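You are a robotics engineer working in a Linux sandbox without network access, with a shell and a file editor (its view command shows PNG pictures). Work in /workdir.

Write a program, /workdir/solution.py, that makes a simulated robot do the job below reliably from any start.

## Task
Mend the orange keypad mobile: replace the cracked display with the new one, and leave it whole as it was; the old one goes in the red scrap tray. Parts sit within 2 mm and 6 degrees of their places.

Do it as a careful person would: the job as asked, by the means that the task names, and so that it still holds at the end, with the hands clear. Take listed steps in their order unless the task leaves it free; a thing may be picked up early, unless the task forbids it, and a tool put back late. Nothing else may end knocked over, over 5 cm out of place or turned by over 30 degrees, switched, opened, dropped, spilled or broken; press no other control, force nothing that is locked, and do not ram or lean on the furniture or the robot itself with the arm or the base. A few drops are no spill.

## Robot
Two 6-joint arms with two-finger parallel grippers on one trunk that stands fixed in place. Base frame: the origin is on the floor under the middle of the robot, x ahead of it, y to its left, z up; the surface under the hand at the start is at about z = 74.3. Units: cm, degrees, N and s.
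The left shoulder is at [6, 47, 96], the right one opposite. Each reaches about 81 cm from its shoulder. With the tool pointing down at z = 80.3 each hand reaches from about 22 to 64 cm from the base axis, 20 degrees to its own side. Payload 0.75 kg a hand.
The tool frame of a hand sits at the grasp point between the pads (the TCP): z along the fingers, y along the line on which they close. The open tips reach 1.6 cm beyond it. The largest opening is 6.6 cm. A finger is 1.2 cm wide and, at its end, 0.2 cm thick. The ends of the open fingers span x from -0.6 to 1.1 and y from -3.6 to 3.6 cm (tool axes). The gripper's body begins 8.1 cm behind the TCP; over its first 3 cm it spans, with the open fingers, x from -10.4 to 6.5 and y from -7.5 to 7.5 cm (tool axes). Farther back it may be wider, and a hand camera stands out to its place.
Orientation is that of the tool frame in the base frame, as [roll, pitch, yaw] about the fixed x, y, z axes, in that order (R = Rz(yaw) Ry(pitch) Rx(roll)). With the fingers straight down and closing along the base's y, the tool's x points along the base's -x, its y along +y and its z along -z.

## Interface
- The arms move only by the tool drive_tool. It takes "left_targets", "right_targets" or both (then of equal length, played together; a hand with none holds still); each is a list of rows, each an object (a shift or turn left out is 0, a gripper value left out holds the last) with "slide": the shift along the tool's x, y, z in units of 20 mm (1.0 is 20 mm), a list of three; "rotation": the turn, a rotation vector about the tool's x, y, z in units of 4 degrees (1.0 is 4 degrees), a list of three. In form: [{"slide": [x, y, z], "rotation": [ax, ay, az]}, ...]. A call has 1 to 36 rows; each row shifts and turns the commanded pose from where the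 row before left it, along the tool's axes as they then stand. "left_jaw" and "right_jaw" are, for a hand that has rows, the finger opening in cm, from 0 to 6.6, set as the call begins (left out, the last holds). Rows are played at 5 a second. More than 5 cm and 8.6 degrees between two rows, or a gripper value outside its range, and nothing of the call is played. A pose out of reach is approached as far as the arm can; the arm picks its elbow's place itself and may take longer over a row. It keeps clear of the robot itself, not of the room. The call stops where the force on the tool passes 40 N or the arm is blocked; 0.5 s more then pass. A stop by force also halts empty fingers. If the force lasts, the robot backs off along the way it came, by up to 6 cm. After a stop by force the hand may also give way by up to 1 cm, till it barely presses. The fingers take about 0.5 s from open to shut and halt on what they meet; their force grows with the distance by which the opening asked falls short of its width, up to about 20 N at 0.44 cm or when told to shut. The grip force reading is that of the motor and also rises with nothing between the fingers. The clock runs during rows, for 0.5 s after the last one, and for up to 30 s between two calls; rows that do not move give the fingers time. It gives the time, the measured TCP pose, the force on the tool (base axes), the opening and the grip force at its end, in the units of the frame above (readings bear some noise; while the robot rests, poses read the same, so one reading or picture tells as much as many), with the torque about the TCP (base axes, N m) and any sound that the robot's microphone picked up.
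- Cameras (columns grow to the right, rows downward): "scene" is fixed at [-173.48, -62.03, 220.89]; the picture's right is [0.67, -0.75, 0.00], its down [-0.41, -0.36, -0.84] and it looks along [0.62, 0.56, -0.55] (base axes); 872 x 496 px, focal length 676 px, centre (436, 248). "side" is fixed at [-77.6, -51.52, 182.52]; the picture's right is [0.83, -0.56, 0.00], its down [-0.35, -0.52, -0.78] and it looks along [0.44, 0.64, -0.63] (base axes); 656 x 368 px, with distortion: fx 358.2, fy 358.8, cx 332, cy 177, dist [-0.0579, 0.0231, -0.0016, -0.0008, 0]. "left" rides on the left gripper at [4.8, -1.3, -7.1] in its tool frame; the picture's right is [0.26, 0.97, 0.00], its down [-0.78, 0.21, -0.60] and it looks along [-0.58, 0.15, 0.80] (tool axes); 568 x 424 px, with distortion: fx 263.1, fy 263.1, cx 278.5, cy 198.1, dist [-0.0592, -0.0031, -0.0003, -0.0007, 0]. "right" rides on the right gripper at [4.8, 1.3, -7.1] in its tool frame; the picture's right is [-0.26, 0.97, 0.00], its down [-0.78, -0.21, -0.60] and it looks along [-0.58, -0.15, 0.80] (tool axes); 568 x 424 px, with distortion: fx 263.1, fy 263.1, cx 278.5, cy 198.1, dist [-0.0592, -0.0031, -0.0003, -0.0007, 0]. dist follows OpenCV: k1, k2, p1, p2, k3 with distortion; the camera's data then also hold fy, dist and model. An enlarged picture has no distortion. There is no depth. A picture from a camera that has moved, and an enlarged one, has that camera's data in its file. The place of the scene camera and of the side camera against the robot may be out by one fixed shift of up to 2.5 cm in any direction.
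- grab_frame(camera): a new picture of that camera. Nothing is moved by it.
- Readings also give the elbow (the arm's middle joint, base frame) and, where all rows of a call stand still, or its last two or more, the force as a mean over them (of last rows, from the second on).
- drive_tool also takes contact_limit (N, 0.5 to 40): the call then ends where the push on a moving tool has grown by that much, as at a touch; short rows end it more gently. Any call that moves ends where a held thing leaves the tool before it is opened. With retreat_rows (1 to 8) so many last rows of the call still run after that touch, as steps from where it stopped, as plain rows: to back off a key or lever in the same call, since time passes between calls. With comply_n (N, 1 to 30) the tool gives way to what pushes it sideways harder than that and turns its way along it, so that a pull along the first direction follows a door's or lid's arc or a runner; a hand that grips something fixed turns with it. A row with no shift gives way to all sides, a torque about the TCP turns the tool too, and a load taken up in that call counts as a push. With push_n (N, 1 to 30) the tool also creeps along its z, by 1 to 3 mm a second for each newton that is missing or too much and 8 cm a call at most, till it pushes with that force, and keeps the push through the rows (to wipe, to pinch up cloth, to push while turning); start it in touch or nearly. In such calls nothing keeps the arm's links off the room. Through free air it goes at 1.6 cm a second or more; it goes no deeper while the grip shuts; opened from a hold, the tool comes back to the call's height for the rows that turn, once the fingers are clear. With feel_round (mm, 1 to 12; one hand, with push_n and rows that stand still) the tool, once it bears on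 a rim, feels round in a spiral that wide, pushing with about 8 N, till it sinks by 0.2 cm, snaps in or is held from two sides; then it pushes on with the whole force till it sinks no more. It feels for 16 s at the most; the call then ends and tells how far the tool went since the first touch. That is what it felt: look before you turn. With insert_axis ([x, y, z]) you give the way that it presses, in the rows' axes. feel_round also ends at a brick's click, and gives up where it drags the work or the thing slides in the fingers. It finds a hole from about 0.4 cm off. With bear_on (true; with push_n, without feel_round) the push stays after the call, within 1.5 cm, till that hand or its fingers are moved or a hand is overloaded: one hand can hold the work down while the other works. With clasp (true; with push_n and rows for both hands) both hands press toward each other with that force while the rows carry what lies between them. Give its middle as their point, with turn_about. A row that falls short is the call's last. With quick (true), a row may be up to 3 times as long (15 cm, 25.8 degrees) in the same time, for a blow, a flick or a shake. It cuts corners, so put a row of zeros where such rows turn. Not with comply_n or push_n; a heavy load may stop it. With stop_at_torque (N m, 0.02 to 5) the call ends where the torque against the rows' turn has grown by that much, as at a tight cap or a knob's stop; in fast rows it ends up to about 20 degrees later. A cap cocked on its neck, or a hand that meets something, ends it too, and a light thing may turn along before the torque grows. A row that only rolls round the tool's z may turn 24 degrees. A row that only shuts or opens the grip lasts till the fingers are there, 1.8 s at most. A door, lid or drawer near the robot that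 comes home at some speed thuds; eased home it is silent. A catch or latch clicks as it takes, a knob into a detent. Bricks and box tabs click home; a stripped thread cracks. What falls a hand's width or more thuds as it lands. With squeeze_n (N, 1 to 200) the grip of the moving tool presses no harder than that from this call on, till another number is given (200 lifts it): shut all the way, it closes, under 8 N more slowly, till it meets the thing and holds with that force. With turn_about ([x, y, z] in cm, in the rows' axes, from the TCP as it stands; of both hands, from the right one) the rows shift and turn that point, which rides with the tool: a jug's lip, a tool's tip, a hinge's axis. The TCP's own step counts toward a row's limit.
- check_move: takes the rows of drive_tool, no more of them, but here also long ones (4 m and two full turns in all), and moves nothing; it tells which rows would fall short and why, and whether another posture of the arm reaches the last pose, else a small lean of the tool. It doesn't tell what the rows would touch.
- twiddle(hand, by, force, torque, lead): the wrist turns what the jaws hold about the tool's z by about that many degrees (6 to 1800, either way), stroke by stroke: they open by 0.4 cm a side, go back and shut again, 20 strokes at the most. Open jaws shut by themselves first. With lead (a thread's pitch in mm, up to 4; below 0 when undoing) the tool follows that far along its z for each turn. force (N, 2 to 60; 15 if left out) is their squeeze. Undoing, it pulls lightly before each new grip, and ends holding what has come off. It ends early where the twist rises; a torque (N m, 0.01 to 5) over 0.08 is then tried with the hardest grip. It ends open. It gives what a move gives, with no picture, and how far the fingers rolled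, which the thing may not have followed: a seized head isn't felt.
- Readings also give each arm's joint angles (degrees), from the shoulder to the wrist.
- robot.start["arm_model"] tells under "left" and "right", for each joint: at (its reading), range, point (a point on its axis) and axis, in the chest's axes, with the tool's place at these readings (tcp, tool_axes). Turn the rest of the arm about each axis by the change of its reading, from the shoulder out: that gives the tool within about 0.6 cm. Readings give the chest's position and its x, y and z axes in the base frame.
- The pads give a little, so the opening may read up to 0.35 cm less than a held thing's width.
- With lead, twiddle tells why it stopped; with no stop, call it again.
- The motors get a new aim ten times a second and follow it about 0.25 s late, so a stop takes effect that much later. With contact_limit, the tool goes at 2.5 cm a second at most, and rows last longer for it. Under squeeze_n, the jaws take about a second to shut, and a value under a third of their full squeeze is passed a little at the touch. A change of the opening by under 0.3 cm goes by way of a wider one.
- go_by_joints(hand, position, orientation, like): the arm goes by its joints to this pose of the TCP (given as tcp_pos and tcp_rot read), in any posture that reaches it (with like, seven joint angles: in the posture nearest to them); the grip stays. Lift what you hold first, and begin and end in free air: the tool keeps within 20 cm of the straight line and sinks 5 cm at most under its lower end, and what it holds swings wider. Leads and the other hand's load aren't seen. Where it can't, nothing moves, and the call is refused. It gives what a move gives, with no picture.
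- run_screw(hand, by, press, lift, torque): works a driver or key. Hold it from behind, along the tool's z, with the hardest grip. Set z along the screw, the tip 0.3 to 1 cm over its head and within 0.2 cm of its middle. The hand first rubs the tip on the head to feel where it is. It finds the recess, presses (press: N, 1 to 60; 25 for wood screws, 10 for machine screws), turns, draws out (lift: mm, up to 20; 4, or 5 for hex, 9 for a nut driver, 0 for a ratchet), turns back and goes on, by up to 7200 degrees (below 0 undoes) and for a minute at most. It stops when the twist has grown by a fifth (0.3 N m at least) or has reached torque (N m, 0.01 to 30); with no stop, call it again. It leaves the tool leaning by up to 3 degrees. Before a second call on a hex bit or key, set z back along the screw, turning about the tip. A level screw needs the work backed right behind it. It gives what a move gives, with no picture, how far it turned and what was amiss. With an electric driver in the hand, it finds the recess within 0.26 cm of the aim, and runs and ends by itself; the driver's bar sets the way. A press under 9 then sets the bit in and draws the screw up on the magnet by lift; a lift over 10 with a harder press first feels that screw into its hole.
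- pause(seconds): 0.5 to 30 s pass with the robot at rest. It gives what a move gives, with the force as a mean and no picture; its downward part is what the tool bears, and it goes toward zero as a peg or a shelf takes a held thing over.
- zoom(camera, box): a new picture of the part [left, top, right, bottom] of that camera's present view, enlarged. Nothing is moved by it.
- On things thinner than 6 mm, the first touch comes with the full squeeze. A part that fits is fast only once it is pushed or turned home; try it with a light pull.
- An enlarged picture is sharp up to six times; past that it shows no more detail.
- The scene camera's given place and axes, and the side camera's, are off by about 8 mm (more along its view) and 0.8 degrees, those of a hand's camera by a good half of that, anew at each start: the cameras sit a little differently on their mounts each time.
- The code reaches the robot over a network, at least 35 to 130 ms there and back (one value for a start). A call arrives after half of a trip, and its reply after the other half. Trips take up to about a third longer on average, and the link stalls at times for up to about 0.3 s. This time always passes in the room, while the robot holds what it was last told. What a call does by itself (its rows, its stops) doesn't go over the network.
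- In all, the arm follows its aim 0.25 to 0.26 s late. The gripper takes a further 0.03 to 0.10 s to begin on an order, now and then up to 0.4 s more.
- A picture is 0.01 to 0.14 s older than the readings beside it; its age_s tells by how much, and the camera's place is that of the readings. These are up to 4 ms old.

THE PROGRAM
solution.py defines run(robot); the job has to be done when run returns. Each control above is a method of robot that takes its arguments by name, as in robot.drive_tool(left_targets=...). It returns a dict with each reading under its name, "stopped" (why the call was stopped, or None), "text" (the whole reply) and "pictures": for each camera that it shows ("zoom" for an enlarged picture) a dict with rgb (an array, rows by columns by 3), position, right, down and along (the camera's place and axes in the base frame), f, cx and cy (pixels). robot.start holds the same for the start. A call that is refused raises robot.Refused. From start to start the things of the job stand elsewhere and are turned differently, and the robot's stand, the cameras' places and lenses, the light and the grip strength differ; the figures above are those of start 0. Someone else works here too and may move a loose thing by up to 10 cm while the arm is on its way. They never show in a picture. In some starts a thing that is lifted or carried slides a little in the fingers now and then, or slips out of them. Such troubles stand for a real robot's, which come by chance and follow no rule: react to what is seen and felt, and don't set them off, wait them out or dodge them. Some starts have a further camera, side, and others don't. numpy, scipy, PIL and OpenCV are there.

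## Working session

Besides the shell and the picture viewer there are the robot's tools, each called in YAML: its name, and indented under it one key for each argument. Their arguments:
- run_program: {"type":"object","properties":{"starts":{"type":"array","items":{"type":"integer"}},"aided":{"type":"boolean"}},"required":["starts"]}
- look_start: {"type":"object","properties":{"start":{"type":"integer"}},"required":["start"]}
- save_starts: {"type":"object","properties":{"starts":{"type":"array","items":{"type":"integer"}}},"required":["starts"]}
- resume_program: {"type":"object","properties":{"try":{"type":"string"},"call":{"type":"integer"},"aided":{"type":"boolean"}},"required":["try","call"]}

Start 0 reads:
time: 0.0
left_tcp_pos: [32.79, 13.14, 104.81]
left_tcp_rot: [179.2, -0.6, 179.8]
left_force: [-0.4, 0.5, 0.1]
left_moment: [0.01, 0.02, -0.02]
left_grip_width: 6.61
left_grip_force: 0.1
left_joint angles: [51.6, 15.0, 0.0, 72.4, 0.0, 93.5, 51.4]
left_elbow: [14.51, 36.64, 123.42]
right_tcp_pos: [32.95, -12.44, 98.93]
right_tcp_rot: [-179.4, -0.6, -179.8]
right_force: [0.6, 0.2, 0.2]
right_moment: [0.01, 0.02, -0.02]
right_grip_width: 6.6
right_grip_force: 0.1
right_joint angles: [52.0, 16.9, 0.0, 80.9, 0.1, 83.1, 51.8]
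right_elbow: [14.8, -35.82, 123.16]
chest position: [0.01, -0.01, 95.99]
chest axes: [[1.0, -0.0002, 0.0], [0.0002, 1.0, 0.0], [0.0, 0.0, 1.0]]
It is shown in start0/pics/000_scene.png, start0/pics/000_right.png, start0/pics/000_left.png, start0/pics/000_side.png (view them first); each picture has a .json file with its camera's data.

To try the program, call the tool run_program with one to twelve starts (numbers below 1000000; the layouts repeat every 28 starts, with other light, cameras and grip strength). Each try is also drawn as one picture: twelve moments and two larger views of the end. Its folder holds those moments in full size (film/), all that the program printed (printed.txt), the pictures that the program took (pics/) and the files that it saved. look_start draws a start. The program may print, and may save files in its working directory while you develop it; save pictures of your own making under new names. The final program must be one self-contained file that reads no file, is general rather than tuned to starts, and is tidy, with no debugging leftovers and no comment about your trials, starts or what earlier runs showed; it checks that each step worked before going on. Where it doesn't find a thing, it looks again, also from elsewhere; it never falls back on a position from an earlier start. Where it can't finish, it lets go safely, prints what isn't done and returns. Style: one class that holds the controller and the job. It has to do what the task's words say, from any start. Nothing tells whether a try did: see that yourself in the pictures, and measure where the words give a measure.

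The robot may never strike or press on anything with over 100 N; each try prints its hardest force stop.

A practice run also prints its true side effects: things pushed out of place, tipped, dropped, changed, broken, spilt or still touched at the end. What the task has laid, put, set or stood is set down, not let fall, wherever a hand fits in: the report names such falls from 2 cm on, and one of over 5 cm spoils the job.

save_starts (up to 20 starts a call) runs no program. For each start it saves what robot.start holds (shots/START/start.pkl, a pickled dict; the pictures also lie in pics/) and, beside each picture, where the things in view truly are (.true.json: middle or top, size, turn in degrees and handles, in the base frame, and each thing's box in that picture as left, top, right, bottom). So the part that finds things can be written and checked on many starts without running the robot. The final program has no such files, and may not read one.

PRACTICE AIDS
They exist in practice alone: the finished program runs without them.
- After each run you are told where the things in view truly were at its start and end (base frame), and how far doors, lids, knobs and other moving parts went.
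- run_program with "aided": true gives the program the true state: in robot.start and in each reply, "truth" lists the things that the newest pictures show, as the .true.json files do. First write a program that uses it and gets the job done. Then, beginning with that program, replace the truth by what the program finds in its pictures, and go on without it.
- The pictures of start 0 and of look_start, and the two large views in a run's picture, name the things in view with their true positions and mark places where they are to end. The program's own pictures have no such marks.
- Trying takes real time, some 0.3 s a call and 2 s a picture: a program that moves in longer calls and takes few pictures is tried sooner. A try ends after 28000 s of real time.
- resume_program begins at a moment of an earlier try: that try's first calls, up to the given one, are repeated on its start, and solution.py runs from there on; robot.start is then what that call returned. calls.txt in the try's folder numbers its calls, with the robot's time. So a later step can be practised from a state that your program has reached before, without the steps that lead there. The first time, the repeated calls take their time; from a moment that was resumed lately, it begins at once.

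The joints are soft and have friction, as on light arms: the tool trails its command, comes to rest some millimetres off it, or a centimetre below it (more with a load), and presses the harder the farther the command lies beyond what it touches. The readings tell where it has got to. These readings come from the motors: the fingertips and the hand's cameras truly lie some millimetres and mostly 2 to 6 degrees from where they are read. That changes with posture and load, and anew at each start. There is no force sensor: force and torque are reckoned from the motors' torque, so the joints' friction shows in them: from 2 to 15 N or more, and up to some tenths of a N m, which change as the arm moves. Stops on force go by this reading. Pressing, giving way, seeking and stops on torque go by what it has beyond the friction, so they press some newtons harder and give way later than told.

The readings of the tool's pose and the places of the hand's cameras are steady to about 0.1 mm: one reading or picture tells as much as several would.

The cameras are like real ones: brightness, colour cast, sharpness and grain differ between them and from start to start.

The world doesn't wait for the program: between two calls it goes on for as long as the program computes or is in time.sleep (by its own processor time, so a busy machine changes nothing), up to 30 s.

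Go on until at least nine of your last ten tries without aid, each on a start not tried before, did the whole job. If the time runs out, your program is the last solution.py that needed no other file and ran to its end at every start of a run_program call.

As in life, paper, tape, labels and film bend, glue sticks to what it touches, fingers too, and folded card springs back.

```bash
cd /workdir; ls -la; ls -laR start0 | head -50; cat start0/pics/*.json; nproc; free -g; python3 -c "import cv2, scipy, numpy; print(cv2.__version__, scipy.__version__, numpy.__version__)"
```

```text
total 16
drwxr-xr-x  4 agent agent 4096 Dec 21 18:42 .
drwxr-xr-x 22 root  root  4096 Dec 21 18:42 ..
drwxr-xr-x  2 agent agent 4096 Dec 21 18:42 pics
drwxr-xr-x  3 agent agent 4096 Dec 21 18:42 start0
start0:
total 12
drwxr-xr-x 3 agent agent 4096 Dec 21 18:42 .
drwxr-xr-x 4 agent agent 4096 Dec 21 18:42 ..
drwxr-xr-x 2 agent agent 4096 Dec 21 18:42 pics

start0/pics:
total 1716
drwxr-xr-x 2 agent agent   4096 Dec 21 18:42 .
drwxr-xr-x 3 agent agent   4096 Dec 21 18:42 ..
-rw-r--r-- 1 agent agent    275 Jan  1  1970 000_left.json
-rw-r--r-- 1 agent agent 325398 Jan  1  1970 000_left.png
-rw-r--r-- 1 agent agent    278 Jan  1  1970 000_right.json
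-rw-r--r-- 1 agent agent 312674 Jan  1  1970 000_right.png
-rw-r--r-- 1 agent agent    199 Jan  1  1970 000_scene.json
-rw-r--r-- 1 agent agent 700180 Jan  1  1970 000_scene.png
-rw-r--r-- 1 agent agent    276 Jan  1  1970 000_side.json
-rw-r--r-- 1 agent agent 387211 Jan  1  1970 000_side.png
{"position": [28.1, 11.85, 111.84], "right": [-0.251, 0.9679, 0.0148], "down": [0.7813, 0.1936, 0.5933], "along": [0.5714, 0.1605, -0.8048], "f": 263.1, "cx": 278.5, "cy": 198.1, "fy": 263.1, "dist": [-0.0592, -0.0031, -0.0003, -0.0007, 0], "model": "radial", "age_s": 0.035}{"position": [28.14, -11.07, 106.07], "right": [0.2543, 0.9671, -0.0122], "down": [0.781, -0.198, 0.5923], "along": [0.5705, -0.1601, -0.8056], "f": 263.1, "cx": 278.5, "cy": 198.1, "fy": 263.1, "dist": [-0.0592, -0.0031, -0.0003, -0.0007, 0], "model": "radial", "age_s": 0.034}{"position": [-173.48, -62.03, 220.89], "right": [0.6659, -0.7461, 0.0], "down": [-0.4086, -0.3647, -0.8367], "along": [0.6242, 0.5571, -0.5477], "f": 676.5, "cx": 436.0, "cy": 248.0, "age_s": 0.114}{"position": [-77.6, -51.52, 182.52], "right": [0.8259, -0.5638, 0.0], "down": [-0.3541, -0.5187, -0.7782], "along": [0.4388, 0.6427, -0.628], "f": 358.2, "cx": 332.0, "cy": 177.0, "fy": 358.8, "dist": [-0.0579, 0.0231, -0.0016, -0.0008, 0], "model": "radial", "age_s": 0.115}2
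               total        used        free      shared  buff/cache   available
Mem:               3           0           3           0           0           3
Swap:              0           0           0
4.12.0 1.16.1 2.3.5
```

View /workdir/start0/pics/000_scene.png

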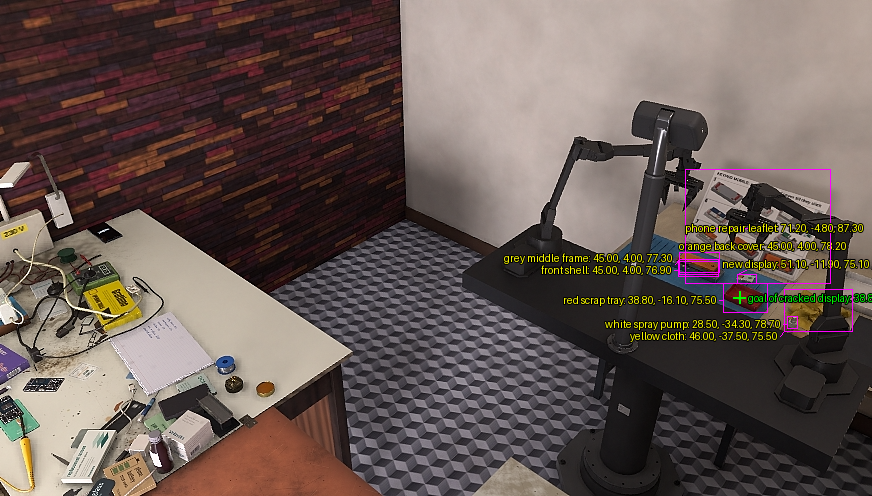

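View /workdir/start0/pics/000_right.png

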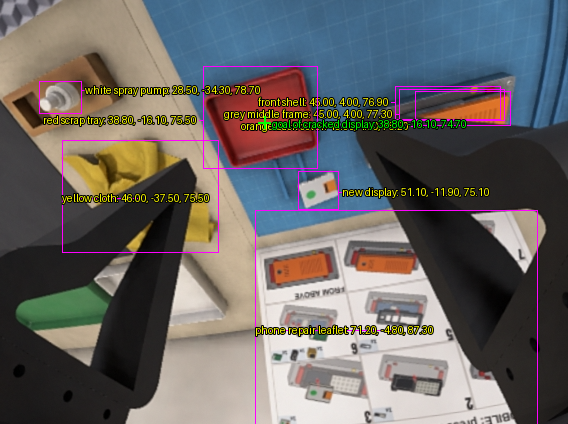

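View /workdir/start0/pics/000_left.png

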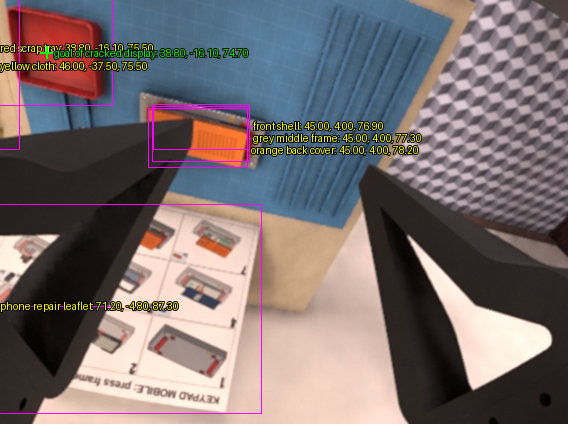

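View /workdir/start0/pics/000_side.png

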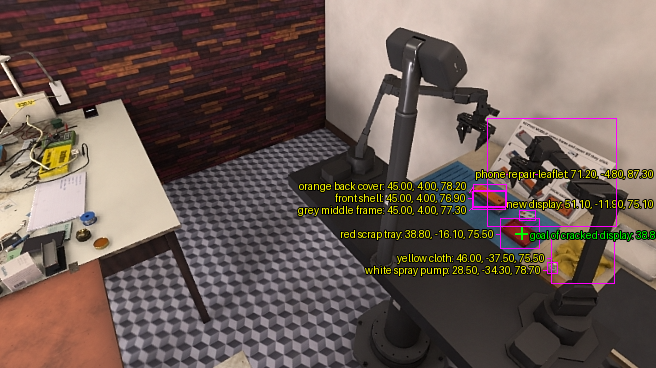

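save_starts:
  starts: [0,1,2,3,4,5,6,7,8,9,10,11,12,13,14,15,16,17,18,19]

```text
shots/0: start.pkl, pics/000_scene.true.json, pics/000_right.true.json, pics/000_left.true.json, pics/000_side.true.json
shots/1: start.pkl, pics/000_scene.true.json, pics/000_right.true.json, pics/000_left.true.json, pics/000_side.true.json
shots/2: start.pkl, pics/000_scene.true.json, pics/000_right.true.json, pics/000_left.true.json, pics/000_side.true.json
shots/3: start.pkl, pics/000_scene.true.json, pics/000_right.true.json, pics/000_left.true.json, pics/000_side.true.json
shots/4: start.pkl, pics/000_scene.true.json, pics/000_right.true.json, pics/000_left.true.json, pics/000_side.true.json
shots/5: start.pkl, pics/000_scene.true.json, pics/000_right.true.json, pics/000_left.true.json, pics/000_side.true.json
shots/6: start.pkl, pics/000_scene.true.json, pics/000_right.true.json, pics/000_left.true.json, pics/000_side.true.json
shots/7: start.pkl, pics/000_scene.true.json, pics/000_right.true.json, pics/000_left.true.json, pics/000_side.true.json
shots/8: start.pkl, pics/000_scene.true.json, pics/000_right.true.json, pics/000_left.true.json, pics/000_side.true.json
shots/9: start.pkl, pics/000_scene.true.json, pics/000_right.true.json, pics/000_left.true.json, pics/000_side.true.json
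shots/10: start.pkl, pics/000_scene.true.json, pics/000_right.true.json, pics/000_left.true.json, pics/000_side.true.json
shots/11: start.pkl, pics/000_scene.true.json, pics/000_right.true.json, pics/000_left.true.json, pics/000_side.true.json
shots/12: start.pkl, pics/000_scene.true.json, pics/000_right.true.json, pics/000_left.true.json, pics/000_side.true.json
shots/13: start.pkl, pics/000_scene.true.json, pics/000_right.true.json, pics/000_left.true.json, pics/000_side.true.json
shots/14: start.pkl, pics/000_scene.true.json, pics/000_right.true.json, pics/000_left.true.json, pics/000_side.true.json
shots/15: start.pkl, pics/000_scene.true.json, pics/000_right.true.json, pics/000_left.true.json, pics/000_side.true.json
shots/16: start.pkl, pics/000_scene.true.json, pics/000_right.true.json, pics/000_left.true.json, pics/000_side.true.json
shots/17: start.pkl, pics/000_scene.true.json, pics/000_right.true.json, pics/000_left.true.json, pics/000_side.true.json
shots/18: start.pkl, pics/000_scene.true.json, pics/000_right.true.json, pics/000_left.true.json, pics/000_side.true.json
shots/19: start.pkl, pics/000_scene.true.json, pics/000_right.true.json, pics/000_left.true.json, pics/000_side.true.json
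```

save_starts:
  starts: [20,21,22,23,24,25,26,27]

```text
shots/20: start.pkl, pics/000_scene.true.json, pics/000_right.true.json, pics/000_left.true.json, pics/000_side.true.json
shots/21: start.pkl, pics/000_scene.true.json, pics/000_right.true.json, pics/000_left.true.json, pics/000_side.true.json
shots/22: start.pkl, pics/000_scene.true.json, pics/000_right.true.json, pics/000_left.true.json, pics/000_side.true.json
shots/23: start.pkl, pics/000_scene.true.json, pics/000_right.true.json, pics/000_left.true.json, pics/000_side.true.json
shots/24: start.pkl, pics/000_scene.true.json, pics/000_right.true.json, pics/000_left.true.json, pics/000_side.true.json
shots/25: start.pkl, pics/000_scene.true.json, pics/000_right.true.json, pics/000_left.true.json, pics/000_side.true.json
shots/26: start.pkl, pics/000_scene.true.json, pics/000_right.true.json, pics/000_left.true.json, pics/000_side.true.json
shots/27: start.pkl, pics/000_scene.true.json, pics/000_right.true.json, pics/000_left.true.json, pics/000_side.true.json
```

```bash
cd /workdir; ls shots/0 shots/0/pics; for c in scene right left; do cat shots/0/pics/000_$c.true.json; echo; done; python3 -c "
import pickle
d=pickle.load(open('shots/0/start.pkl','rb'))
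for k,v in d.items():
    if k=='pictures':
        for c,p in v.items(): print(c,{a:(b if a!='rgb' else b.shape) for a,b in p.items()})
    else: print(k,':',v)
"
```

```text
shots/0:
pics
start.pkl

shots/0/pics:
000_left.json
000_left.png
000_left.true.json
000_right.json
000_right.png
000_right.true.json
000_scene.json
000_scene.png
000_scene.true.json
000_side.json
000_side.png
000_side.true.json
{"time_s": 0.0, "things": [{"name": "new display", "centre": [51.1, -11.9, 75.1], "size": [5.2, 4.2, 0.5], "yaw": -89.0, "tilt": 13, "foot_top_z": [74.3, 76.0], "box": [737, 274, 756, 283]}, {"name": "front shell", "centre": [45.0, 4.0, 76.9], "size": [13.2, 5.4, 1.3], "yaw": -90.0, "tilt": 0, "foot_top_z": [76.3, 77.6], "box": [678, 261, 718, 276]}, {"name": "grey middle frame", "centre": [45.0, 4.0, 77.3], "size": [13.2, 5.4, 1.4], "yaw": -90.0, "tilt": 0, "foot_top_z": [76.6, 78.1], "box": [679, 259, 718, 274]}, {"name": "orange back cover", "centre": [45.0, 4.0, 78.2], "size": [13.2, 5.4, 0.9], "yaw": -90.0, "tilt": 0, "foot_top_z": [77.8, 78.7], "box": [679, 252, 719, 272]}, {"name": "red scrap tray", "top": [38.8, -16.1, 74.7], "size": [10.4, 8.4], "yaw": 89.0}, {"name": "red scrap tray", "centre": [38.8, -16.1, 75.5], "size": [11.5, 9.5, 2.4], "yaw": 89.0, "tilt": 0, "foot_top_z": [74.3, 76.7], "box": [723, 283, 767, 312]}, {"name": "white spray pump", "centre": [28.5, -34.3, 78.7], "size": [2.6, 2.6, 7.7], "yaw": -90.0, "tilt": 0, "foot_top_z": [74.9, 82.6], "box": [787, 316, 797, 328]}, {"name": "yellow cloth", "centre": [46.0, -37.5, 75.5], "corners": [[54.6, -29.8, 74.1], [37.7, -30.7, 74.6], [35.2, -45.3, 75.1], [54.6, -46.1, 75.4]], "top_z": 79.5, "box": [784, 289, 852, 331]}, {"name": "phone repair leaflet", "centre": [71.2, -4.8, 87.3], "size": [42.0, 19.3,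 26.5], "yaw": -91.0, "tilt": 0, "foot_top_z": [74.0, 100.5], "box": [685, 169, 830, 283]}]}
{"time_s": 0.0, "things": [{"name": "new display", "centre": [51.1, -11.9, 75.1], "size": [5.2, 4.2, 0.5], "yaw": -89.0, "tilt": 13, "foot_top_z": [74.3, 76.0], "box": [298, 171, 338, 209]}, {"name": "front shell", "centre": [45.0, 4.0, 76.9], "size": [13.2, 5.4, 1.3], "yaw": -90.0, "tilt": 0, "foot_top_z": [76.3, 77.6], "box": [395, 86, 500, 119]}, {"name": "grey middle frame", "centre": [45.0, 4.0, 77.3], "size": [13.2, 5.4, 1.4], "yaw": -90.0, "tilt": 0, "foot_top_z": [76.6, 78.1], "box": [399, 89, 504, 120]}, {"name": "orange back cover", "centre": [45.0, 4.0, 78.2], "size": [13.2, 5.4, 0.9], "yaw": -90.0, "tilt": 0, "foot_top_z": [77.8, 78.7], "box": [415, 91, 510, 125]}, {"name": "red scrap tray", "top": [38.8, -16.1, 74.7], "size": [10.4, 8.4], "yaw": 89.0}, {"name": "red scrap tray", "centre": [38.8, -16.1, 75.5], "size": [11.5, 9.5, 2.4], "yaw": 89.0, "tilt": 0, "foot_top_z": [74.3, 76.7], "box": [203, 66, 317, 168]}, {"name": "white spray pump", "centre": [28.5, -34.3, 78.7], "size": [2.6, 2.6, 7.7], "yaw": -90.0, "tilt": 0, "foot_top_z": [74.9, 82.6], "box": [39, 81, 81, 113]}, {"name": "yellow cloth", "centre": [46.0, -37.5, 75.5], "corners": [[54.6, -29.8, 74.1], [37.7, -30.7, 74.6], [35.2, -45.3, 75.1], [54.6, -46.1, 75.4]], "top_z": 79.5, "box": [62, 140, 218, 252]}, {"name": "phone repair leaflet", "centre": [71.2, -4.8, 87.3], "size": [42.0, 19.3, 26.5], "yaw": -91.0, "tilt": 0, "foot_top_z": [74.0, 100.5], "box": [255, 210, 537, 455]}]}
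{"time_s": 0.0, "things": [{"name": "new display", "centre": [51.1, -11.9, 75.1], "size": [5.2, 4.2, 0.5], "yaw": -89.0, "tilt": 13, "foot_top_z": [74.3, 76.0]}, {"name": "front shell", "centre": [45.0, 4.0, 76.9], "size": [13.2, 5.4, 1.3], "yaw": -90.0, "tilt": 0, "foot_top_z": [76.3, 77.6], "box": [153, 104, 249, 149]}, {"name": "grey middle frame", "centre": [45.0, 4.0, 77.3], "size": [13.2, 5.4, 1.4], "yaw": -90.0, "tilt": 0, "foot_top_z": [76.6, 78.1], "box": [152, 106, 249, 161]}, {"name": "orange back cover", "centre": [45.0, 4.0, 78.2], "size": [13.2, 5.4, 0.9], "yaw": -90.0, "tilt": 0, "foot_top_z": [77.8, 78.7], "box": [148, 108, 247, 167]}, {"name": "red scrap tray", "top": [38.8, -16.1, 74.7], "size": [10.4, 8.4], "yaw": 89.0}, {"name": "red scrap tray", "centre": [38.8, -16.1, 75.5], "size": [11.5, 9.5, 2.4], "yaw": 89.0, "tilt": 0, "foot_top_z": [74.3, 76.7], "box": [-4, -7, 112, 105]}, {"name": "white spray pump", "centre": [28.5, -34.3, 78.7], "size": [2.6, 2.6, 7.7], "yaw": -90.0, "tilt": 0, "foot_top_z": [74.9, 82.6]}, {"name": "yellow cloth", "centre": [46.0, -37.5, 75.5], "corners": [[54.6, -29.8, 74.1], [37.7, -30.7, 74.6], [35.2, -45.3, 75.1], [54.6, -46.1, 75.4]], "top_z": 79.5, "box": [-86, -12, 19, 149]}, {"name": "phone repair leaflet", "centre": [71.2, -4.8, 87.3], "size": [42.0, 19.3, 26.5], "yaw": -91.0, "tilt": 0, "foot_top_z": [74.0, 100.5], "box": [-24, 204, 261, 413]}]}
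stopped : None
text : time: 0.0
left_tcp_pos: [32.79, 13.14, 104.81]
left_tcp_rot: [179.2, -0.6, 179.8]
left_force: [-0.4, 0.5, 0.1]
left_moment: [0.01, 0.02, -0.02]
left_grip_width: 6.61
left_grip_force: 0.1
left_joint angles: [51.6, 15.0, 0.0, 72.4, 0.0, 93.5, 51.4]
left_elbow: [14.51, 36.64, 123.42]
right_tcp_pos: [32.95, -12.44, 98.93]
right_tcp_rot: [-179.4, -0.6, -179.8]
right_force: [0.6, 0.2, 0.2]
right_moment: [0.01, 0.02, -0.02]
right_grip_width: 6.6
right_grip_force: 0.1
right_joint angles: [52.0, 16.9, 0.0, 80.9, 0.1, 83.1, 51.8]
right_elbow: [14.8, -35.82, 123.16]
chest position: [0.01, -0.01, 95.99]
chest axes: [[1.0, -0.0002, 0.0], [0.0002, 1.0, 0.0], [0.0, 0.0, 1.0]]
time : 0.0
left_tcp_pos : [32.79, 13.14, 104.81]
left_tcp_rot : [179.2, -0.6, 179.8]
left_force : [-0.4, 0.5, 0.1]
left_moment : [0.01, 0.02, -0.02]
left_grip_width : 6.61
left_grip_force : 0.1
left_joint angles : [51.6, 15.0, 0.0, 72.4, 0.0, 93.5, 51.4]
left_elbow : [14.51, 36.64, 123.42]
right_tcp_pos : [32.95, -12.44, 98.93]
right_tcp_rot : [-179.4, -0.6, -179.8]
right_force : [0.6, 0.2, 0.2]
right_moment : [0.01, 0.02, -0.02]
right_grip_width : 6.6
right_grip_force : 0.1
right_joint angles : [52.0, 16.9, 0.0, 80.9, 0.1, 83.1, 51.8]
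right_elbow : [14.8, -35.82, 123.16]
chest position : [0.01, -0.01, 95.99]
chest axes : [[1.0, -0.0002, 0.0], [0.0002, 1.0, 0.0], [0.0, 0.0, 1.0]]
scene {'position': array([-173.48,  -62.03,  220.89]), 'right': array([ 0.6659, -0.7461,  0.    ]), 'down': array([-0.4086, -0.3647, -0.8367]), 'along': array([ 0.6242,  0.5571, -0.5477]), 'f': 676.5, 'cx': 436.0, 'cy': 248.0, 'age_s': 0.114, 'rgb': (496, 872, 3)}
right {'position': array([ 28.14, -11.07, 106.07]), 'right': array([ 0.2543,  0.9671, -0.0122]), 'down': array([ 0.781 , -0.198 ,  0.5923]), 'along': array([ 0.5705, -0.1601, -0.8056]), 'f': 263.1, 'cx': 278.5, 'cy': 198.1, 'fy': 263.1, 'dist': array([-0.0592, -0.0031, -0.0003, -0.0007,  0.    ]), 'model': 'radial', 'age_s': 0.034, 'rgb': (424, 568, 3)}
left {'position': array([ 28.1 ,  11.85, 111.84]), 'right': array([-0.251 ,  0.9679,  0.0148]), 'down': array([0.7813, 0.1936, 0.5933]), 'along': array([ 0.5714,  0.1605, -0.8048]), 'f': 263.1, 'cx': 278.5, 'cy': 198.1, 'fy': 263.1, 'dist': array([-0.0592, -0.0031, -0.0003, -0.0007,  0.    ]), 'model': 'radial', 'age_s': 0.035, 'rgb': (424, 568, 3)}
side {'position': array([-77.6 , -51.52, 182.52]), 'right': array([ 0.8259, -0.5638,  0.    ]), 'down': array([-0.3541, -0.5187, -0.7782]), 'along': array([ 0.4388,  0.6427, -0.628 ]), 'f': 358.2, 'cx': 332.0, 'cy': 177.0, 'fy': 358.8, 'dist': array([-0.0579,  0.0231, -0.0016, -0.0008,  0.    ]), 'model': 'radial', 'age_s': 0.115, 'rgb': (368, 656, 3)}
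arm_model : {'left': {'at': [51.63, 14.98, 0.0, 72.45, 0.0, 93.53, 51.36], 'range': [[-175.0, 175.0], [-104.0, 70.0], [0.0, 0.0], [2.0, 178.0], [-175.0, 175.0], [-105.0, 126.0], [-175.0, 175.0]], 'point': [[6.0, 47.0, -4.8], [6.0, 47.0, 0.0], [6.0, 47.0, 0.0], [14.39, 36.41, 27.44], [26.79, 20.75, 28.34], [32.99, 12.91, 28.79], [32.88, 13.05, 18.31]], 'axis': [[0.0, 0.0, -1.0], [0.784, 0.6208, 0.0], [0.0, 0.0, 0.0], [0.784, 0.6208, 0.0], [-0.6202, 0.7832, -0.0448], [0.784, 0.6208, 0.0], [0.0104, -0.0131, 0.9999]], 'slides': [False, False, False, False, False, False, False], 'tcp': [32.79, 13.18, 8.81], 'tool_axes': [[-0.9999, 0.0038, 0.0097], [0.0039, 0.9999, 0.0131], [-0.0096, 0.0131, -0.9999]]}, 'right': {'at': [52.02, 16.9, 0.0, 80.87, 0.11, 83.1, 51.78], 'range': [[-175.0, 175.0], [-104.0, 70.0], [0.0, 0.0], [2.0, 178.0], [-175.0, 175.0], [-105.0, 126.0], [-175.0, 175.0]], 'point': [[6.0, -47.0, -4.81], [6.0, -47.0, 0.0], [6.0, -47.0, 0.0], [14.87, -35.63, 26.97], [27.07, -20.01, 24.27], [33.16, -12.2, 22.91], [33.05, -12.32, 12.44]], 'axis': [[0.0, 0.0, 1.0], [-0.7882, 0.6154, 0.0], [0.0, 0.0, 0.0], [-0.7882, 0.6154, 0.0], [0.6097, 0.781, -0.1353], [-0.7881, 0.6156, 0.002], [-0.011, -0.0108, -0.9999]], 'slides': [False, False, False, False, False, False, False], 'tcp': [32.95, -12.42, 2.94], 'tool_axes': [[-0.9999, -0.0032, 0.0102], [-0.0033, 0.9999, -0.0108], [-0.0102, -0.0108, -0.9999]]}}
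```

```bash
cd /workdir; cat > lay.py <<'E'
import json,pickle,glob
for s in range(28):
    th={}
    for f in glob.glob(f'shots/{s}/pics/*.true.json'):
        for t in json.load(open(f))['things']:
            if 'centre' in t: th[t['name']]=t
    d=pickle.load(open(f'shots/{s}/start.pkl','rb'))
    print(s,list(d['pictures']),d['left_tcp_pos'],d['right_tcp_pos'], d['chest position'])
    for n,t in th.items():
        print('    ',n,t['centre'],t.get('size'),t.get('yaw'),t.get('tilt'),t.get('foot_top_z'))
E
python3 lay.py | head -150
```

```text
0 ['scene', 'right', 'left', 'side'] [32.79, 13.14, 104.81] [32.95, -12.44, 98.93] [0.01, -0.01, 95.99]
     new display [51.1, -11.9, 75.1] [5.2, 4.2, 0.5] -89.0 13 [74.3, 76.0]
     front shell [45.0, 4.0, 76.9] [13.2, 5.4, 1.3] -90.0 0 [76.3, 77.6]
     grey middle frame [45.0, 4.0, 77.3] [13.2, 5.4, 1.4] -90.0 0 [76.6, 78.1]
     orange back cover [45.0, 4.0, 78.2] [13.2, 5.4, 0.9] -90.0 0 [77.8, 78.7]
     red scrap tray [38.8, -16.1, 75.5] [11.5, 9.5, 2.4] 89.0 0 [74.3, 76.7]
     white spray pump [28.5, -34.3, 78.7] [2.6, 2.6, 7.7] -90.0 0 [74.9, 82.6]
     yellow cloth [46.0, -37.5, 75.5] None None None None
     phone repair leaflet [71.2, -4.8, 87.3] [42.0, 19.3, 26.5] -91.0 0 [74.0, 100.5]
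1 ['scene', 'right', 'left', 'side'] [33.88, 9.73, 98.61] [30.88, -17.18, 107.55] [-0.02, 0.01, 96.0]
     new display [53.0, -8.8, 74.6] [5.2, 4.2, 0.5] -72.0 0 [74.3, 74.8]
     front shell [45.0, 4.0, 76.9] [13.2, 5.4, 1.3] -90.0 0 [76.3, 77.6]
     grey middle frame [45.0, 4.0, 77.3] [13.2, 5.4, 1.4] -90.0 0 [76.6, 78.1]
     orange back cover [45.0, 4.0, 78.2] [13.2, 5.4, 0.9] -90.0 0 [77.8, 78.7]
     red scrap tray [32.0, -16.0, 75.5] [11.5, 9.5, 2.4] -93.0 0 [74.3, 76.7]
     white spray pump [28.5, -34.3, 78.7] [2.6, 2.6, 7.7] -90.0 0 [74.9, 82.6]
     yellow cloth [46.0, -37.5, 75.5] None None None None
     phone repair leaflet [73.6, 2.6, 87.3] [42.0, 19.3, 26.5] -81.0 0 [74.0, 100.5]
2 ['scene', 'right', 'left', 'side'] [40.08, 18.6, 98.56] [26.91, -10.54, 107.79] [0.01, 0.02, 96.01]
     new display [48.3, -10.1, 74.6] [5.2, 4.2, 0.5] -93.0 0 [74.3, 74.8]
     front shell [45.0, 4.0, 76.9] [13.2, 5.4, 1.3] -90.0 0 [76.3, 77.6]
     grey middle frame [45.0, 4.0, 77.3] [13.2, 5.4, 1.4] -90.0 0 [76.6, 78.1]
     orange back cover [45.0, 4.0, 78.2] [13.2, 5.4, 0.9] -90.0 0 [77.8, 78.7]
     red scrap tray [32.0, -16.0, 75.5] [11.5, 9.5, 2.4] -93.0 0 [74.3, 76.7]
     white spray pump [28.5, -34.3, 78.7] [2.6, 2.6, 7.7] -90.0 0 [74.9, 82.6]
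3 ['scene', 'right', 'left', 'side'] [40.38, 26.86, 102.49] [34.78, -5.4, 95.88] [-0.01, 0.02, 95.98]
     new display [36.9, 5.0, 74.6] [5.2, 4.2, 0.5] -78.0 0 [74.3, 74.8]
     front shell [45.0, 14.0, 76.9] [13.2, 5.4, 1.3] -90.0 0 [76.3, 77.6]
     grey middle frame [45.0, 14.0, 77.3] [13.2, 5.4, 1.4] -90.0 0 [76.6, 78.1]
     orange back cover [45.0, 14.0, 78.2] [13.2, 5.4, 0.9] -90.0 0 [77.8, 78.7]
     red scrap tray [32.0, -6.0, 75.5] [11.5, 9.5, 2.4] -93.0 0 [74.3, 76.7]
     white spray pump [28.5, -24.3, 78.7] [2.6, 2.6, 7.7] -90.0 0 [74.9, 82.6]
     yellow cloth [46.0, -27.5, 75.5] None None None None
     phone repair leaflet [74.0, 7.4, 87.3] [42.0, 19.3, 26.5] -87.0 0 [74.0, 100.5]
4 ['scene', 'right', 'left', 'side'] [33.49, 11.19, 104.5] [36.1, -20.88, 102.57] [0.01, -0.02, 96.0]
     new display [44.3, -15.7, 75.3] [5.2, 4.2, 0.5] -77.0 17 [74.3, 76.4]
     front shell [45.0, 4.0, 76.9] [13.2, 5.4, 1.3] -90.0 0 [76.3, 77.6]
     grey middle frame [45.0, 4.0, 77.3] [13.2, 5.4, 1.4] -90.0 0 [76.6, 78.1]
     orange back cover [45.0, 4.0, 78.2] [13.2, 5.4, 0.9] -90.0 0 [77.8, 78.7]
     white spray pump [28.5, -34.3, 78.7] [2.6, 2.6, 7.7] -90.0 0 [74.9, 82.6]
     red scrap tray [32.0, -16.0, 75.5] [11.5, 9.5, 2.4] -93.0 0 [74.3, 76.7]
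     yellow cloth [46.0, -37.5, 75.5] None None None None
     phone repair leaflet [72.6, 7.2, 87.3] [42.0, 19.3, 26.5] -96.0 0 [74.0, 100.5]
5 ['scene', 'right', 'left', 'side'] [32.7, 13.18, 98.78] [34.12, -8.83, 103.85] [-0.0, 0.01, 95.97]
     new display [50.1, -10.1, 75.4] [5.2, 4.2, 0.5] -88.0 0 [75.1, 75.6]
     front shell [50.0, 9.0, 76.9] [13.2, 5.4, 1.3] -90.0 0 [76.3, 77.6]
     grey middle frame [50.0, 9.0, 77.3] [13.2, 5.4, 1.4] -90.0 0 [76.6, 78.1]
     orange back cover [50.0, 9.0, 78.2] [13.2, 5.4, 0.9] -90.0 0 [77.8, 78.7]
     red scrap tray [37.0, -11.0, 75.5] [11.5, 9.5, 2.4] -93.0 0 [74.3, 76.7]
     white spray pump [33.5, -29.3, 78.7] [2.6, 2.6, 7.7] -90.0 0 [74.9, 82.6]
     yellow cloth [51.0, -32.5, 75.5] None None None None
6 ['scene', 'right', 'left', 'side'] [32.63, 13.4, 98.83] [33.47, -11.05, 104.0] [-0.01, -0.02, 96.01]
     new display [51.0, -4.9, 74.6] [5.2, 4.2, 0.5] -113.0 0 [74.3, 74.8]
     front shell [45.0, 9.0, 76.9] [13.2, 5.4, 1.3] -90.0 0 [76.3, 77.6]
     grey middle frame [45.0, 9.0, 77.3] [13.2, 5.4, 1.4] -90.0 0 [76.6, 78.1]
     orange back cover [45.0, 9.0, 78.2] [13.2, 5.4, 0.9] -90.0 0 [77.8, 78.7]
     red scrap tray [32.0, -11.0, 75.5] [11.5, 9.5, 2.4] -93.0 0 [74.3, 76.7]
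     white spray pump [28.5, -29.3, 78.7] [2.6, 2.6, 7.7] -90.0 0 [74.9, 82.6]
     yellow cloth [46.0, -32.5, 75.5] None None None None
     phone repair leaflet [71.7, 3.3, 87.3] [42.0, 19.3, 26.5] -87.0 0 [74.0, 100.5]
7 ['scene', 'right', 'left', 'side'] [27.35, 9.18, 108.44] [26.42, -11.65, 108.96] [0.02, 0.0, 96.01]
     new display [50.7, -11.9, 75.1] [5.2, 4.2, 0.5] -94.0 13 [74.3, 76.0]
     front shell [45.0, 4.0, 76.9] [13.2, 5.4, 1.3] -90.0 0 [76.3, 77.6]
     grey middle frame [45.0, 4.0, 77.3] [13.2, 5.4, 1.4] -90.0 0 [76.6, 78.1]
     orange back cover [45.0, 4.0, 78.2] [13.2, 5.4, 0.9] -90.0 0 [77.8, 78.7]
     red scrap tray [37.6, -14.2, 75.5] [11.5, 9.5, 2.4] 88.0 0 [74.3, 76.7]
     white spray pump [28.5, -34.3, 78.7] [2.6, 2.6, 7.7] -90.0 0 [74.9, 82.6]
8 ['scene', 'right', 'left', 'side'] [33.19, 11.96, 99.93] [35.62, -21.72, 105.07] [0.01, -0.02, 95.99]
     new display [43.0, -13.7, 75.0] [5.2, 4.2, 0.5] -94.0 13 [74.3, 75.8]
     front shell [45.0, 4.0, 76.9] [13.2, 5.4, 1.3] -90.0 0 [76.3, 77.6]
     grey middle frame [45.0, 4.0, 77.3] [13.2, 5.4, 1.4] -90.0 0 [76.6, 78.1]
     orange back cover [45.0, 4.0, 78.2] [13.2, 5.4, 0.9] -90.0 0 [77.8, 78.7]
     white spray pump [28.5, -34.3, 78.7] [2.6, 2.6, 7.7] -90.0 0 [74.9, 82.6]
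     red scrap tray [32.0, -16.0, 75.5] [11.5, 9.5, 2.4] -93.0 0 [74.3, 76.7]
     yellow cloth [46.0, -37.5, 75.5] None None None None
     phone repair leaflet [71.0, 9.9, 87.3] [42.0, 19.3, 26.5] -88.0 0 [74.0, 100.5]
9 ['scene', 'right', 'left', 'side'] [34.22, 8.62, 101.8] [31.6, -15.71, 107.22] [-0.02, -0.0, 96.03]
     new display [49.4, -18.7, 75.1] [5.2, 4.2, 0.5] -102.0 10 [74.3, 75.9]
     front shell [45.0, 4.0, 76.9] [13.2, 5.4, 1.3] -90.0 0 [76.3, 77.6]
     grey middle frame [45.0, 4.0, 77.3] [13.2, 5.4, 1.4] -90.0 0 [76.6, 78.1]
     orange back cover [45.0, 4.0, 78.2] [13.2, 5.4, 0.9] -90.0 0 [77.8, 78.7]
     red scrap tray [32.0, -16.0, 75.5] [11.5, 9.5, 2.4] -93.0 0 [74.3, 76.7]
     white spray pump [28.5, -34.3, 78.7] [2.6, 2.6, 7.7] -90.0 0 [74.9, 82.6]
     yellow cloth [46.0, -37.5, 75.5] None None None None
     phone repair leaflet [71.7, 9.9, 87.3] [42.0, 19.3, 26.5] -94.0 0 [74.0, 100.5]
10 ['scene', 'right', 'left', 'side'] [26.74, 11.06, 106.2] [32.76, -13.03, 99.38] [0.0, -0.0, 95.99]
     new display [54.8, -8.8, 74.6] [5.2, 4.2, 0.5] -91.0 0 [74.3, 74.8]
     front shell [45.0, 4.0, 76.9] [13.2, 5.4, 1.3] -90.0 0 [76.3, 77.6]
     grey middle frame [45.0, 4.0, 77.3] [13.2, 5.4, 1.4] -90.0 0 [76.6, 78.1]
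     orange back cover [45.0, 4.0, 78.2] [13.2, 5.4, 0.9] -90.0 0 [77.8, 78.7]
     red scrap tray [32.0, -16.0, 75.5] [11.5, 9.5, 2.4] -93.0 0 [74.3, 76.7]
     white spray pump [28.5, -34.3, 78.7] [2.6, 2.6, 7.7] -90.0 0 [74.9, 82.6]
     yellow cloth [46.0, -37.5, 75.5] None None None None
11 ['scene', 'right', 'left', 'side'] [27.68, 8.37, 107.72] [39.28, -23.59, 100.6] [0.0, -0.0, 96.0]
     new display [41.4, -22.7, 74.6] [5.2, 4.2, 0.5] -97.0 0 [74.3, 74.8]
     front shell [45.0, -1.0, 76.9] [13.2, 5.4, 1.3] -90.0 0 [76.3, 77.6]
     grey middle frame [45.0, -1.0, 77.3] [13.2, 5.4, 1.4] -90.0 0 [76.6, 78.1]
     orange back cover [45.0, -1.0, 78.2] [13.2, 5.4, 0.9] -90.0 0 [77.8, 78.7]
     red scrap tray [32.0, -21.0, 75.5] [11.5, 9.5, 2.4] -93.0 0 [74.3, 76.7]
     white spray pump [28.5, -39.3, 78.7] [2.6, 2.6, 7.7] -90.0 0 [74.9, 82.6]
     yellow cloth [46.0, -42.5, 75.5] None None None None
     phone repair leaflet [71.3, -6.9, 87.3] [42.0, 19.3, 26.5] -87.0 0 [74.0, 100.5]
12 ['scene', 'right', 'left', 'side'] [38.19, 16.77, 98.44] [36.48, -20.21, 101.5] [-0.01, -0.01, 95.98]
     new display [51.3, -12.0, 75.2] [5.2, 4.2, 0.5] -103.0 14 [74.3, 76.0]
     front shell [45.0, 4.0, 76.9] [13.2, 5.4, 1.3] -90.0 0 [76.3, 77.6]
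     grey middle frame [45.0, 4.0, 77.3] [13.2, 5.4, 1.4] -90.0 0 [76.6, 78.1]
     orange back cover [45.0, 4.0, 78.2] [13.2, 5.4, 0.9] -90.0 0 [77.8, 78.7]
     white spray pump [28.5, -34.3, 78.7] [2.6, 2.6, 7.7] -90.0 0 [74.9, 82.6]
     red scrap tray [32.0, -16.0, 75.5] [11.5, 9.5, 2.4] -93.0 0 [74.3, 76.7]
     yellow cloth [46.0, -37.5, 75.5] None None None None
     phone repair leaflet [71.7, -5.5, 87.3] [42.0, 19.3, 26.5] -88.0 0 [74.0, 100.5]
13 ['scene', 'right', 'left', 'side'] [34.3, 8.24, 100.22] [36.74, -19.79, 103.86] [-0.02, -0.01, 96.01]
     new display [44.4, -15.9, 75.0] [5.2, 4.2, 0.5] -109.0 9 [74.3, 75.8]
     front shell [45.0, -1.0, 76.9] [13.2, 5.4, 1.3] -90.0 0 [76.3, 77.6]
     grey middle frame [45.0, -1.0, 77.3] [13.2, 5.4, 1.4] -90.0 0 [76.6, 78.1]
     orange back cover [45.0, -1.0, 78.2] [13.2, 5.4, 0.9] -90.0 0 [77.8, 78.7]
     red scrap tray [32.0, -21.0, 75.5] [11.5, 9.5, 2.4] -93.0 0 [74.3, 76.7]
     white spray pump [28.5, -39.3, 78.7] [2.6, 2.6, 7.7] -90.0 0 [74.9, 82.6]
     yellow cloth [46.0, -42.5, 75.5] None None None None
     phone repair leaflet [72.9, -8.5, 87.3] [42.0, 19.3, 26.5] -95.0 0 [74.0, 100.5]
14 ['scene', 'right', 'left', 'side'] [33.55, 10.82, 99.83] [32.38, -14.01, 105.37] [0.01, 0.0, 96.0]
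     new display [43.1, -17.9, 75.1] [5.2, 4.2, 0.5] -113.0 12 [74.3, 75.9]
     front shell [45.0, 4.0, 76.9] [13.2, 5.4, 1.3] -90.0 0 [76.3, 77.6]
     grey middle frame [45.0, 4.0, 77.3] [13.2, 5.4, 1.4] -90.0 0 [76.6, 78.1]
     orange back cover [45.0, 4.0, 78.2] [13.2, 5.4, 0.9] -90.0 0 [77.8, 78.7]
     red scrap tray [32.0, -16.0, 75.5] [11.5, 9.5, 2.4] -93.0 0 [74.3, 76.7]
     white spray pump [28.5, -34.3, 78.7] [2.6, 2.6, 7.7] -90.0 0 [74.9, 82.6]
     yellow cloth [46.0, -37.5, 75.5] None None None None
15 ['scene', 'right', 'left', 'side'] [39.48, 13.26, 96.02] [37.92, -30.4, 107.16] [0.04, -0.01, 96.0]
     new display [41.0, -20.0, 74.6] [5.2, 4.2, 0.5] -86.0 0 [74.3, 74.8]
     front shell [45.0, -1.0, 76.9] [13.2, 5.4, 1.3] -90.0 0 [76.3, 77.6]
     grey middle frame [45.0, -1.0, 77.3] [13.2, 5.4, 1.4] -90.0 0 [76.6, 78.1]
     orange back cover [45.0, -1.0, 78.2] [13.2, 5.4, 0.9] -90.0 0 [77.8, 78.7]
     white spray pump [28.5, -39.3, 78.7] [2.6, 2.6, 7.7] -90.0 0 [74.9, 82.6]
     red scrap tray [32.0, -21.0, 75.5] [11.5, 9.5, 2.4] -93.0 0 [74.3, 76.7]
     yellow cloth [46.0, -42.5, 75.5] None None None None
     phone repair leaflet [72.8, 2.9, 87.3] [42.0, 19.3, 26.5] -92.0 0 [74.0, 100.5]
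16 ['scene', 'right', 'left', 'side'] [34.94, 4.41, 99.26] [42.05, -35.76, 105.72] [0.01, 0.01, 95.99]
     new display [55.8, -19.8, 74.6] [5.2, 4.2, 0.5] -91.0 0 [74.3, 74.8]
     front shell [50.0, -6.0, 76.9] [13.2, 5.4, 1.3] -90.0 0 [76.3, 77.6]
     grey middle frame [50.0, -6.0, 77.3] [13.2, 5.4, 1.4] -90.0 0 [76.6, 78.1]
     orange back cover [50.0, -6.0, 78.2] [13.2, 5.4, 0.9] -90.0 0 [77.8, 78.7]
     white spray pump [33.5, -44.3, 78.7] [2.6, 2.6, 7.7] -90.0 0 [74.9, 82.6]
     red scrap tray [44.1, -25.9, 75.5] [11.5, 9.5, 2.4] -90.0 0 [74.3, 76.7]
     yellow cloth [51.0, -47.5, 75.5] None None None None
17 ['scene', 'right', 'left', 'side'] [44.86, 27.33, 98.96] [38.37, -16.14, 96.06] [0.0, -0.02, 96.01]
     new display [51.3, -5.2, 75.0] [5.2, 4.2, 0.5] -123.0 10 [74.3, 75.7]
     front shell [45.0, 9.0, 76.9] [13.2, 5.4, 1.3] -90.0 0 [76.3, 77.6]
     grey middle frame [45.0, 9.0, 77.3] [13.2, 5.4, 1.4] -90.0 0 [76.6, 78.1]
     orange back cover [45.0, 9.0, 78.2] [13.2, 5.4, 0.9] -90.0 0 [77.8, 78.7]Exception ignored on flushing sys.stdout:
BrokenPipeError: [Errno 32] Broken pipe
```

```bash
cd /workdir; python3 lay.py | grep -E "^[0-9]|new disp|back cover|tray|leaflet" | sed -n '85,200p' | cut -c1-110; python3 lay.py | grep -v "^[0-9]" | awk '{print $1,$2,$3}' | sed 's/\[.*//' | sort | uniq -c
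```

```text
18 ['scene', 'right', 'left', 'side'] [33.3, 11.65, 105.16] [38.61, -15.6, 98.23] [0.01, -0.02, 95.99]
     new display [49.2, -11.6, 75.1] [5.2, 4.2, 0.5] -95.0 11 [74.3, 75.9]
     orange back cover [45.0, 4.0, 78.2] [13.2, 5.4, 0.9] -90.0 0 [77.8, 78.7]
     red scrap tray [32.0, -16.0, 75.5] [11.5, 9.5, 2.4] -93.0 0 [74.3, 76.7]
     phone repair leaflet [77.8, -2.8, 87.3] [42.0, 19.3, 26.5] -91.0 0 [74.0, 100.5]
19 ['scene', 'right', 'left', 'side'] [33.38, 11.56, 100.63] [36.94, -29.01, 98.61] [0.0, 0.0, 96.01]
     new display [52.8, -20.7, 75.1] [5.2, 4.2, 0.5] -100.0 12 [74.3, 75.9]
     orange back cover [45.0, -1.0, 78.2] [13.2, 5.4, 0.9] -90.0 0 [77.8, 78.7]
     red scrap tray [32.0, -21.0, 75.5] [11.5, 9.5, 2.4] -93.0 0 [74.3, 76.7]
     phone repair leaflet [74.1, -10.1, 87.3] [42.0, 19.3, 26.5] -82.0 0 [74.0, 100.5]
20 ['scene', 'right', 'left', 'side'] [33.71, 10.41, 101.39] [33.99, -24.25, 105.81] [0.0, 0.01, 95.98]
     new display [49.2, -14.7, 74.9] [5.2, 4.2, 0.5] -53.0 6 [74.3, 75.5]
     orange back cover [45.0, -1.0, 78.2] [13.2, 5.4, 0.9] -90.0 0 [77.8, 78.7]
     red scrap tray [32.0, -21.0, 75.5] [11.5, 9.5, 2.4] -93.0 0 [74.3, 76.7]
     phone repair leaflet [74.2, -0.8, 87.3] [42.0, 19.3, 26.5] -97.0 0 [74.0, 100.5]
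21 ['scene', 'right', 'left', 'side'] [35.1, 2.59, 95.82] [33.14, -25.49, 108.62] [-0.01, 0.0, 96.02]
     new display [57.7, -18.9, 74.6] [5.2, 4.2, 0.5] -57.0 0 [74.3, 74.8]
     orange back cover [50.0, -6.0, 78.2] [13.2, 5.4, 0.9] -90.0 0 [77.8, 78.7]
     red scrap tray [43.0, -26.9, 75.5] [11.5, 9.5, 2.4] 95.0 0 [74.3, 76.7]
     phone repair leaflet [77.1, -9.1, 87.3] [42.0, 19.3, 26.5] -91.0 0 [74.0, 100.5]
22 ['scene', 'right', 'left', 'side'] [28.7, 2.17, 104.67] [32.97, -30.54, 102.39] [-0.01, 0.01, 96.0]
     new display [52.9, -28.4, 75.1] [5.2, 4.2, 0.5] -90.0 12 [74.3, 75.9]
     orange back cover [50.0, -6.0, 78.2] [13.2, 5.4, 0.9] -90.0 0 [77.8, 78.7]
     red scrap tray [37.0, -26.0, 75.5] [11.5, 9.5, 2.4] -93.0 0 [74.3, 76.7]
23 ['scene', 'right', 'left', 'side'] [30.79, 17.35, 107.02] [34.95, -4.29, 95.83] [0.01, 0.01, 96.02]
     new display [49.1, 0.2, 74.6] [5.2, 4.2, 0.5] -82.0 0 [74.3, 74.8]
     orange back cover [45.0, 14.0, 78.2] [13.2, 5.4, 0.9] -90.0 0 [77.8, 78.7]
     red scrap tray [32.0, -6.0, 75.5] [11.5, 9.5, 2.4] -93.0 0 [74.3, 76.7]
24 ['scene', 'right', 'left', 'side'] [34.92, 4.33, 95.87] [34.72, -29.88, 99.03] [-0.01, -0.0, 96.0]
     new display [50.7, -22.0, 75.1] [5.2, 4.2, 0.5] -100.0 12 [74.3, 76.0]
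     orange back cover [45.0, -6.0, 78.2] [13.2, 5.4, 0.9] -90.0 0 [77.8, 78.7]
     red scrap tray [32.0, -26.0, 75.5] [11.5, 9.5, 2.4] -93.0 0 [74.3, 76.7]
     phone repair leaflet [74.2, -16.6, 87.3] [42.0, 19.3, 26.5] -94.0 0 [74.0, 100.5]
25 ['scene', 'right', 'left', 'side'] [33.19, 12.02, 98.76] [31.86, -15.2, 106.87] [-0.0, 0.0, 96.0]
     new display [44.7, -12.2, 75.2] [5.2, 4.2, 0.5] -78.0 14 [74.3, 76.1]
     orange back cover [45.0, 4.0, 78.2] [13.2, 5.4, 0.9] -90.0 0 [77.8, 78.7]
     red scrap tray [32.0, -16.0, 75.5] [11.5, 9.5, 2.4] -93.0 0 [74.3, 76.7]
     phone repair leaflet [73.8, 9.4, 87.3] [42.0, 19.3, 26.5] -84.0 0 [74.0, 100.5]
26 ['scene', 'right', 'left', 'side'] [35.11, 2.22, 95.81] [42.35, -33.62, 107.12] [0.0, 0.02, 95.99]
     new display [37.4, -14.3, 74.6] [5.2, 4.2, 0.5] -73.0 0 [74.3, 74.8]
     orange back cover [45.0, -6.0, 78.2] [13.2, 5.4, 0.9] -90.0 0 [77.8, 78.7]
     red scrap tray [32.0, -26.0, 75.5] [11.5, 9.5, 2.4] -93.0 0 [74.3, 76.7]
     phone repair leaflet [73.5, -2.9, 87.3] [42.0, 19.3, 26.5] -98.0 0 [74.0, 100.5]
27 ['scene', 'right', 'left', 'side'] [32.44, 14.01, 102.42] [38.59, -15.66, 98.2] [0.01, -0.01, 95.99]
     new display [44.8, -18.3, 75.1] [5.2, 4.2, 0.5] -82.0 11 [74.3, 75.9]
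     orange back cover [45.0, 4.0, 78.2] [13.2, 5.4, 0.9] -90.0 0 [77.8, 78.7]
     red scrap tray [32.0, -16.0, 75.5] [11.5, 9.5, 2.4] -93.0 0 [74.3, 76.7]
     28 front shell 
     28 grey middle frame
     28 new display 
     28 orange back cover
     19 phone repair leaflet
     28 red scrap tray
     28 white spray pump
     26 yellow cloth 
```

```bash
cd /workdir; cat > solution.py <<'E'
import numpy as np, cv2, pickle
from scipy.spatial.transform import Rotation as Ro

def save(name, r, cam):
    p=r['pictures'][cam]
    cv2.imwrite(name+'.png', p['rgb'][:,:,::-1])

def run(robot):
    print([m for m in dir(robot) if not m.startswith('__')])
    # right camera faces the leaflet
    r=robot.go_by_joints(hand='left', position=[35,30,105], orientation=[180,0,180])
    print(r['text'])
    R=Ro.from_euler('xyz',[180,0,180],degrees=True)
    R=Ro.from_euler('y',-25,degrees=True)*R
    r=robot.go_by_joints(hand='right', position=[42,-6,103], orientation=list(R.as_euler('xyz',degrees=True)))
    print(r['text'])
    r=robot.grab_frame(camera='right')
    print(r['text'])
    for b in ([100,100,400,324],[100,0,400,224],[200,100,500,324]):
        r=robot.zoom(camera='right',box=b)
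        print(r['text'], {k:(v if k!='rgb' else v.shape) for k,v in r['pictures']['zoom'].items()})
    r=robot.zoom(camera='scene',box=[680,165,840,290])
    r=robot.zoom(camera='side',box=[480,110,630,240])
    r=robot.zoom(camera='scene',box=[650,230,790,320])
E
```

```text
(no output)
```

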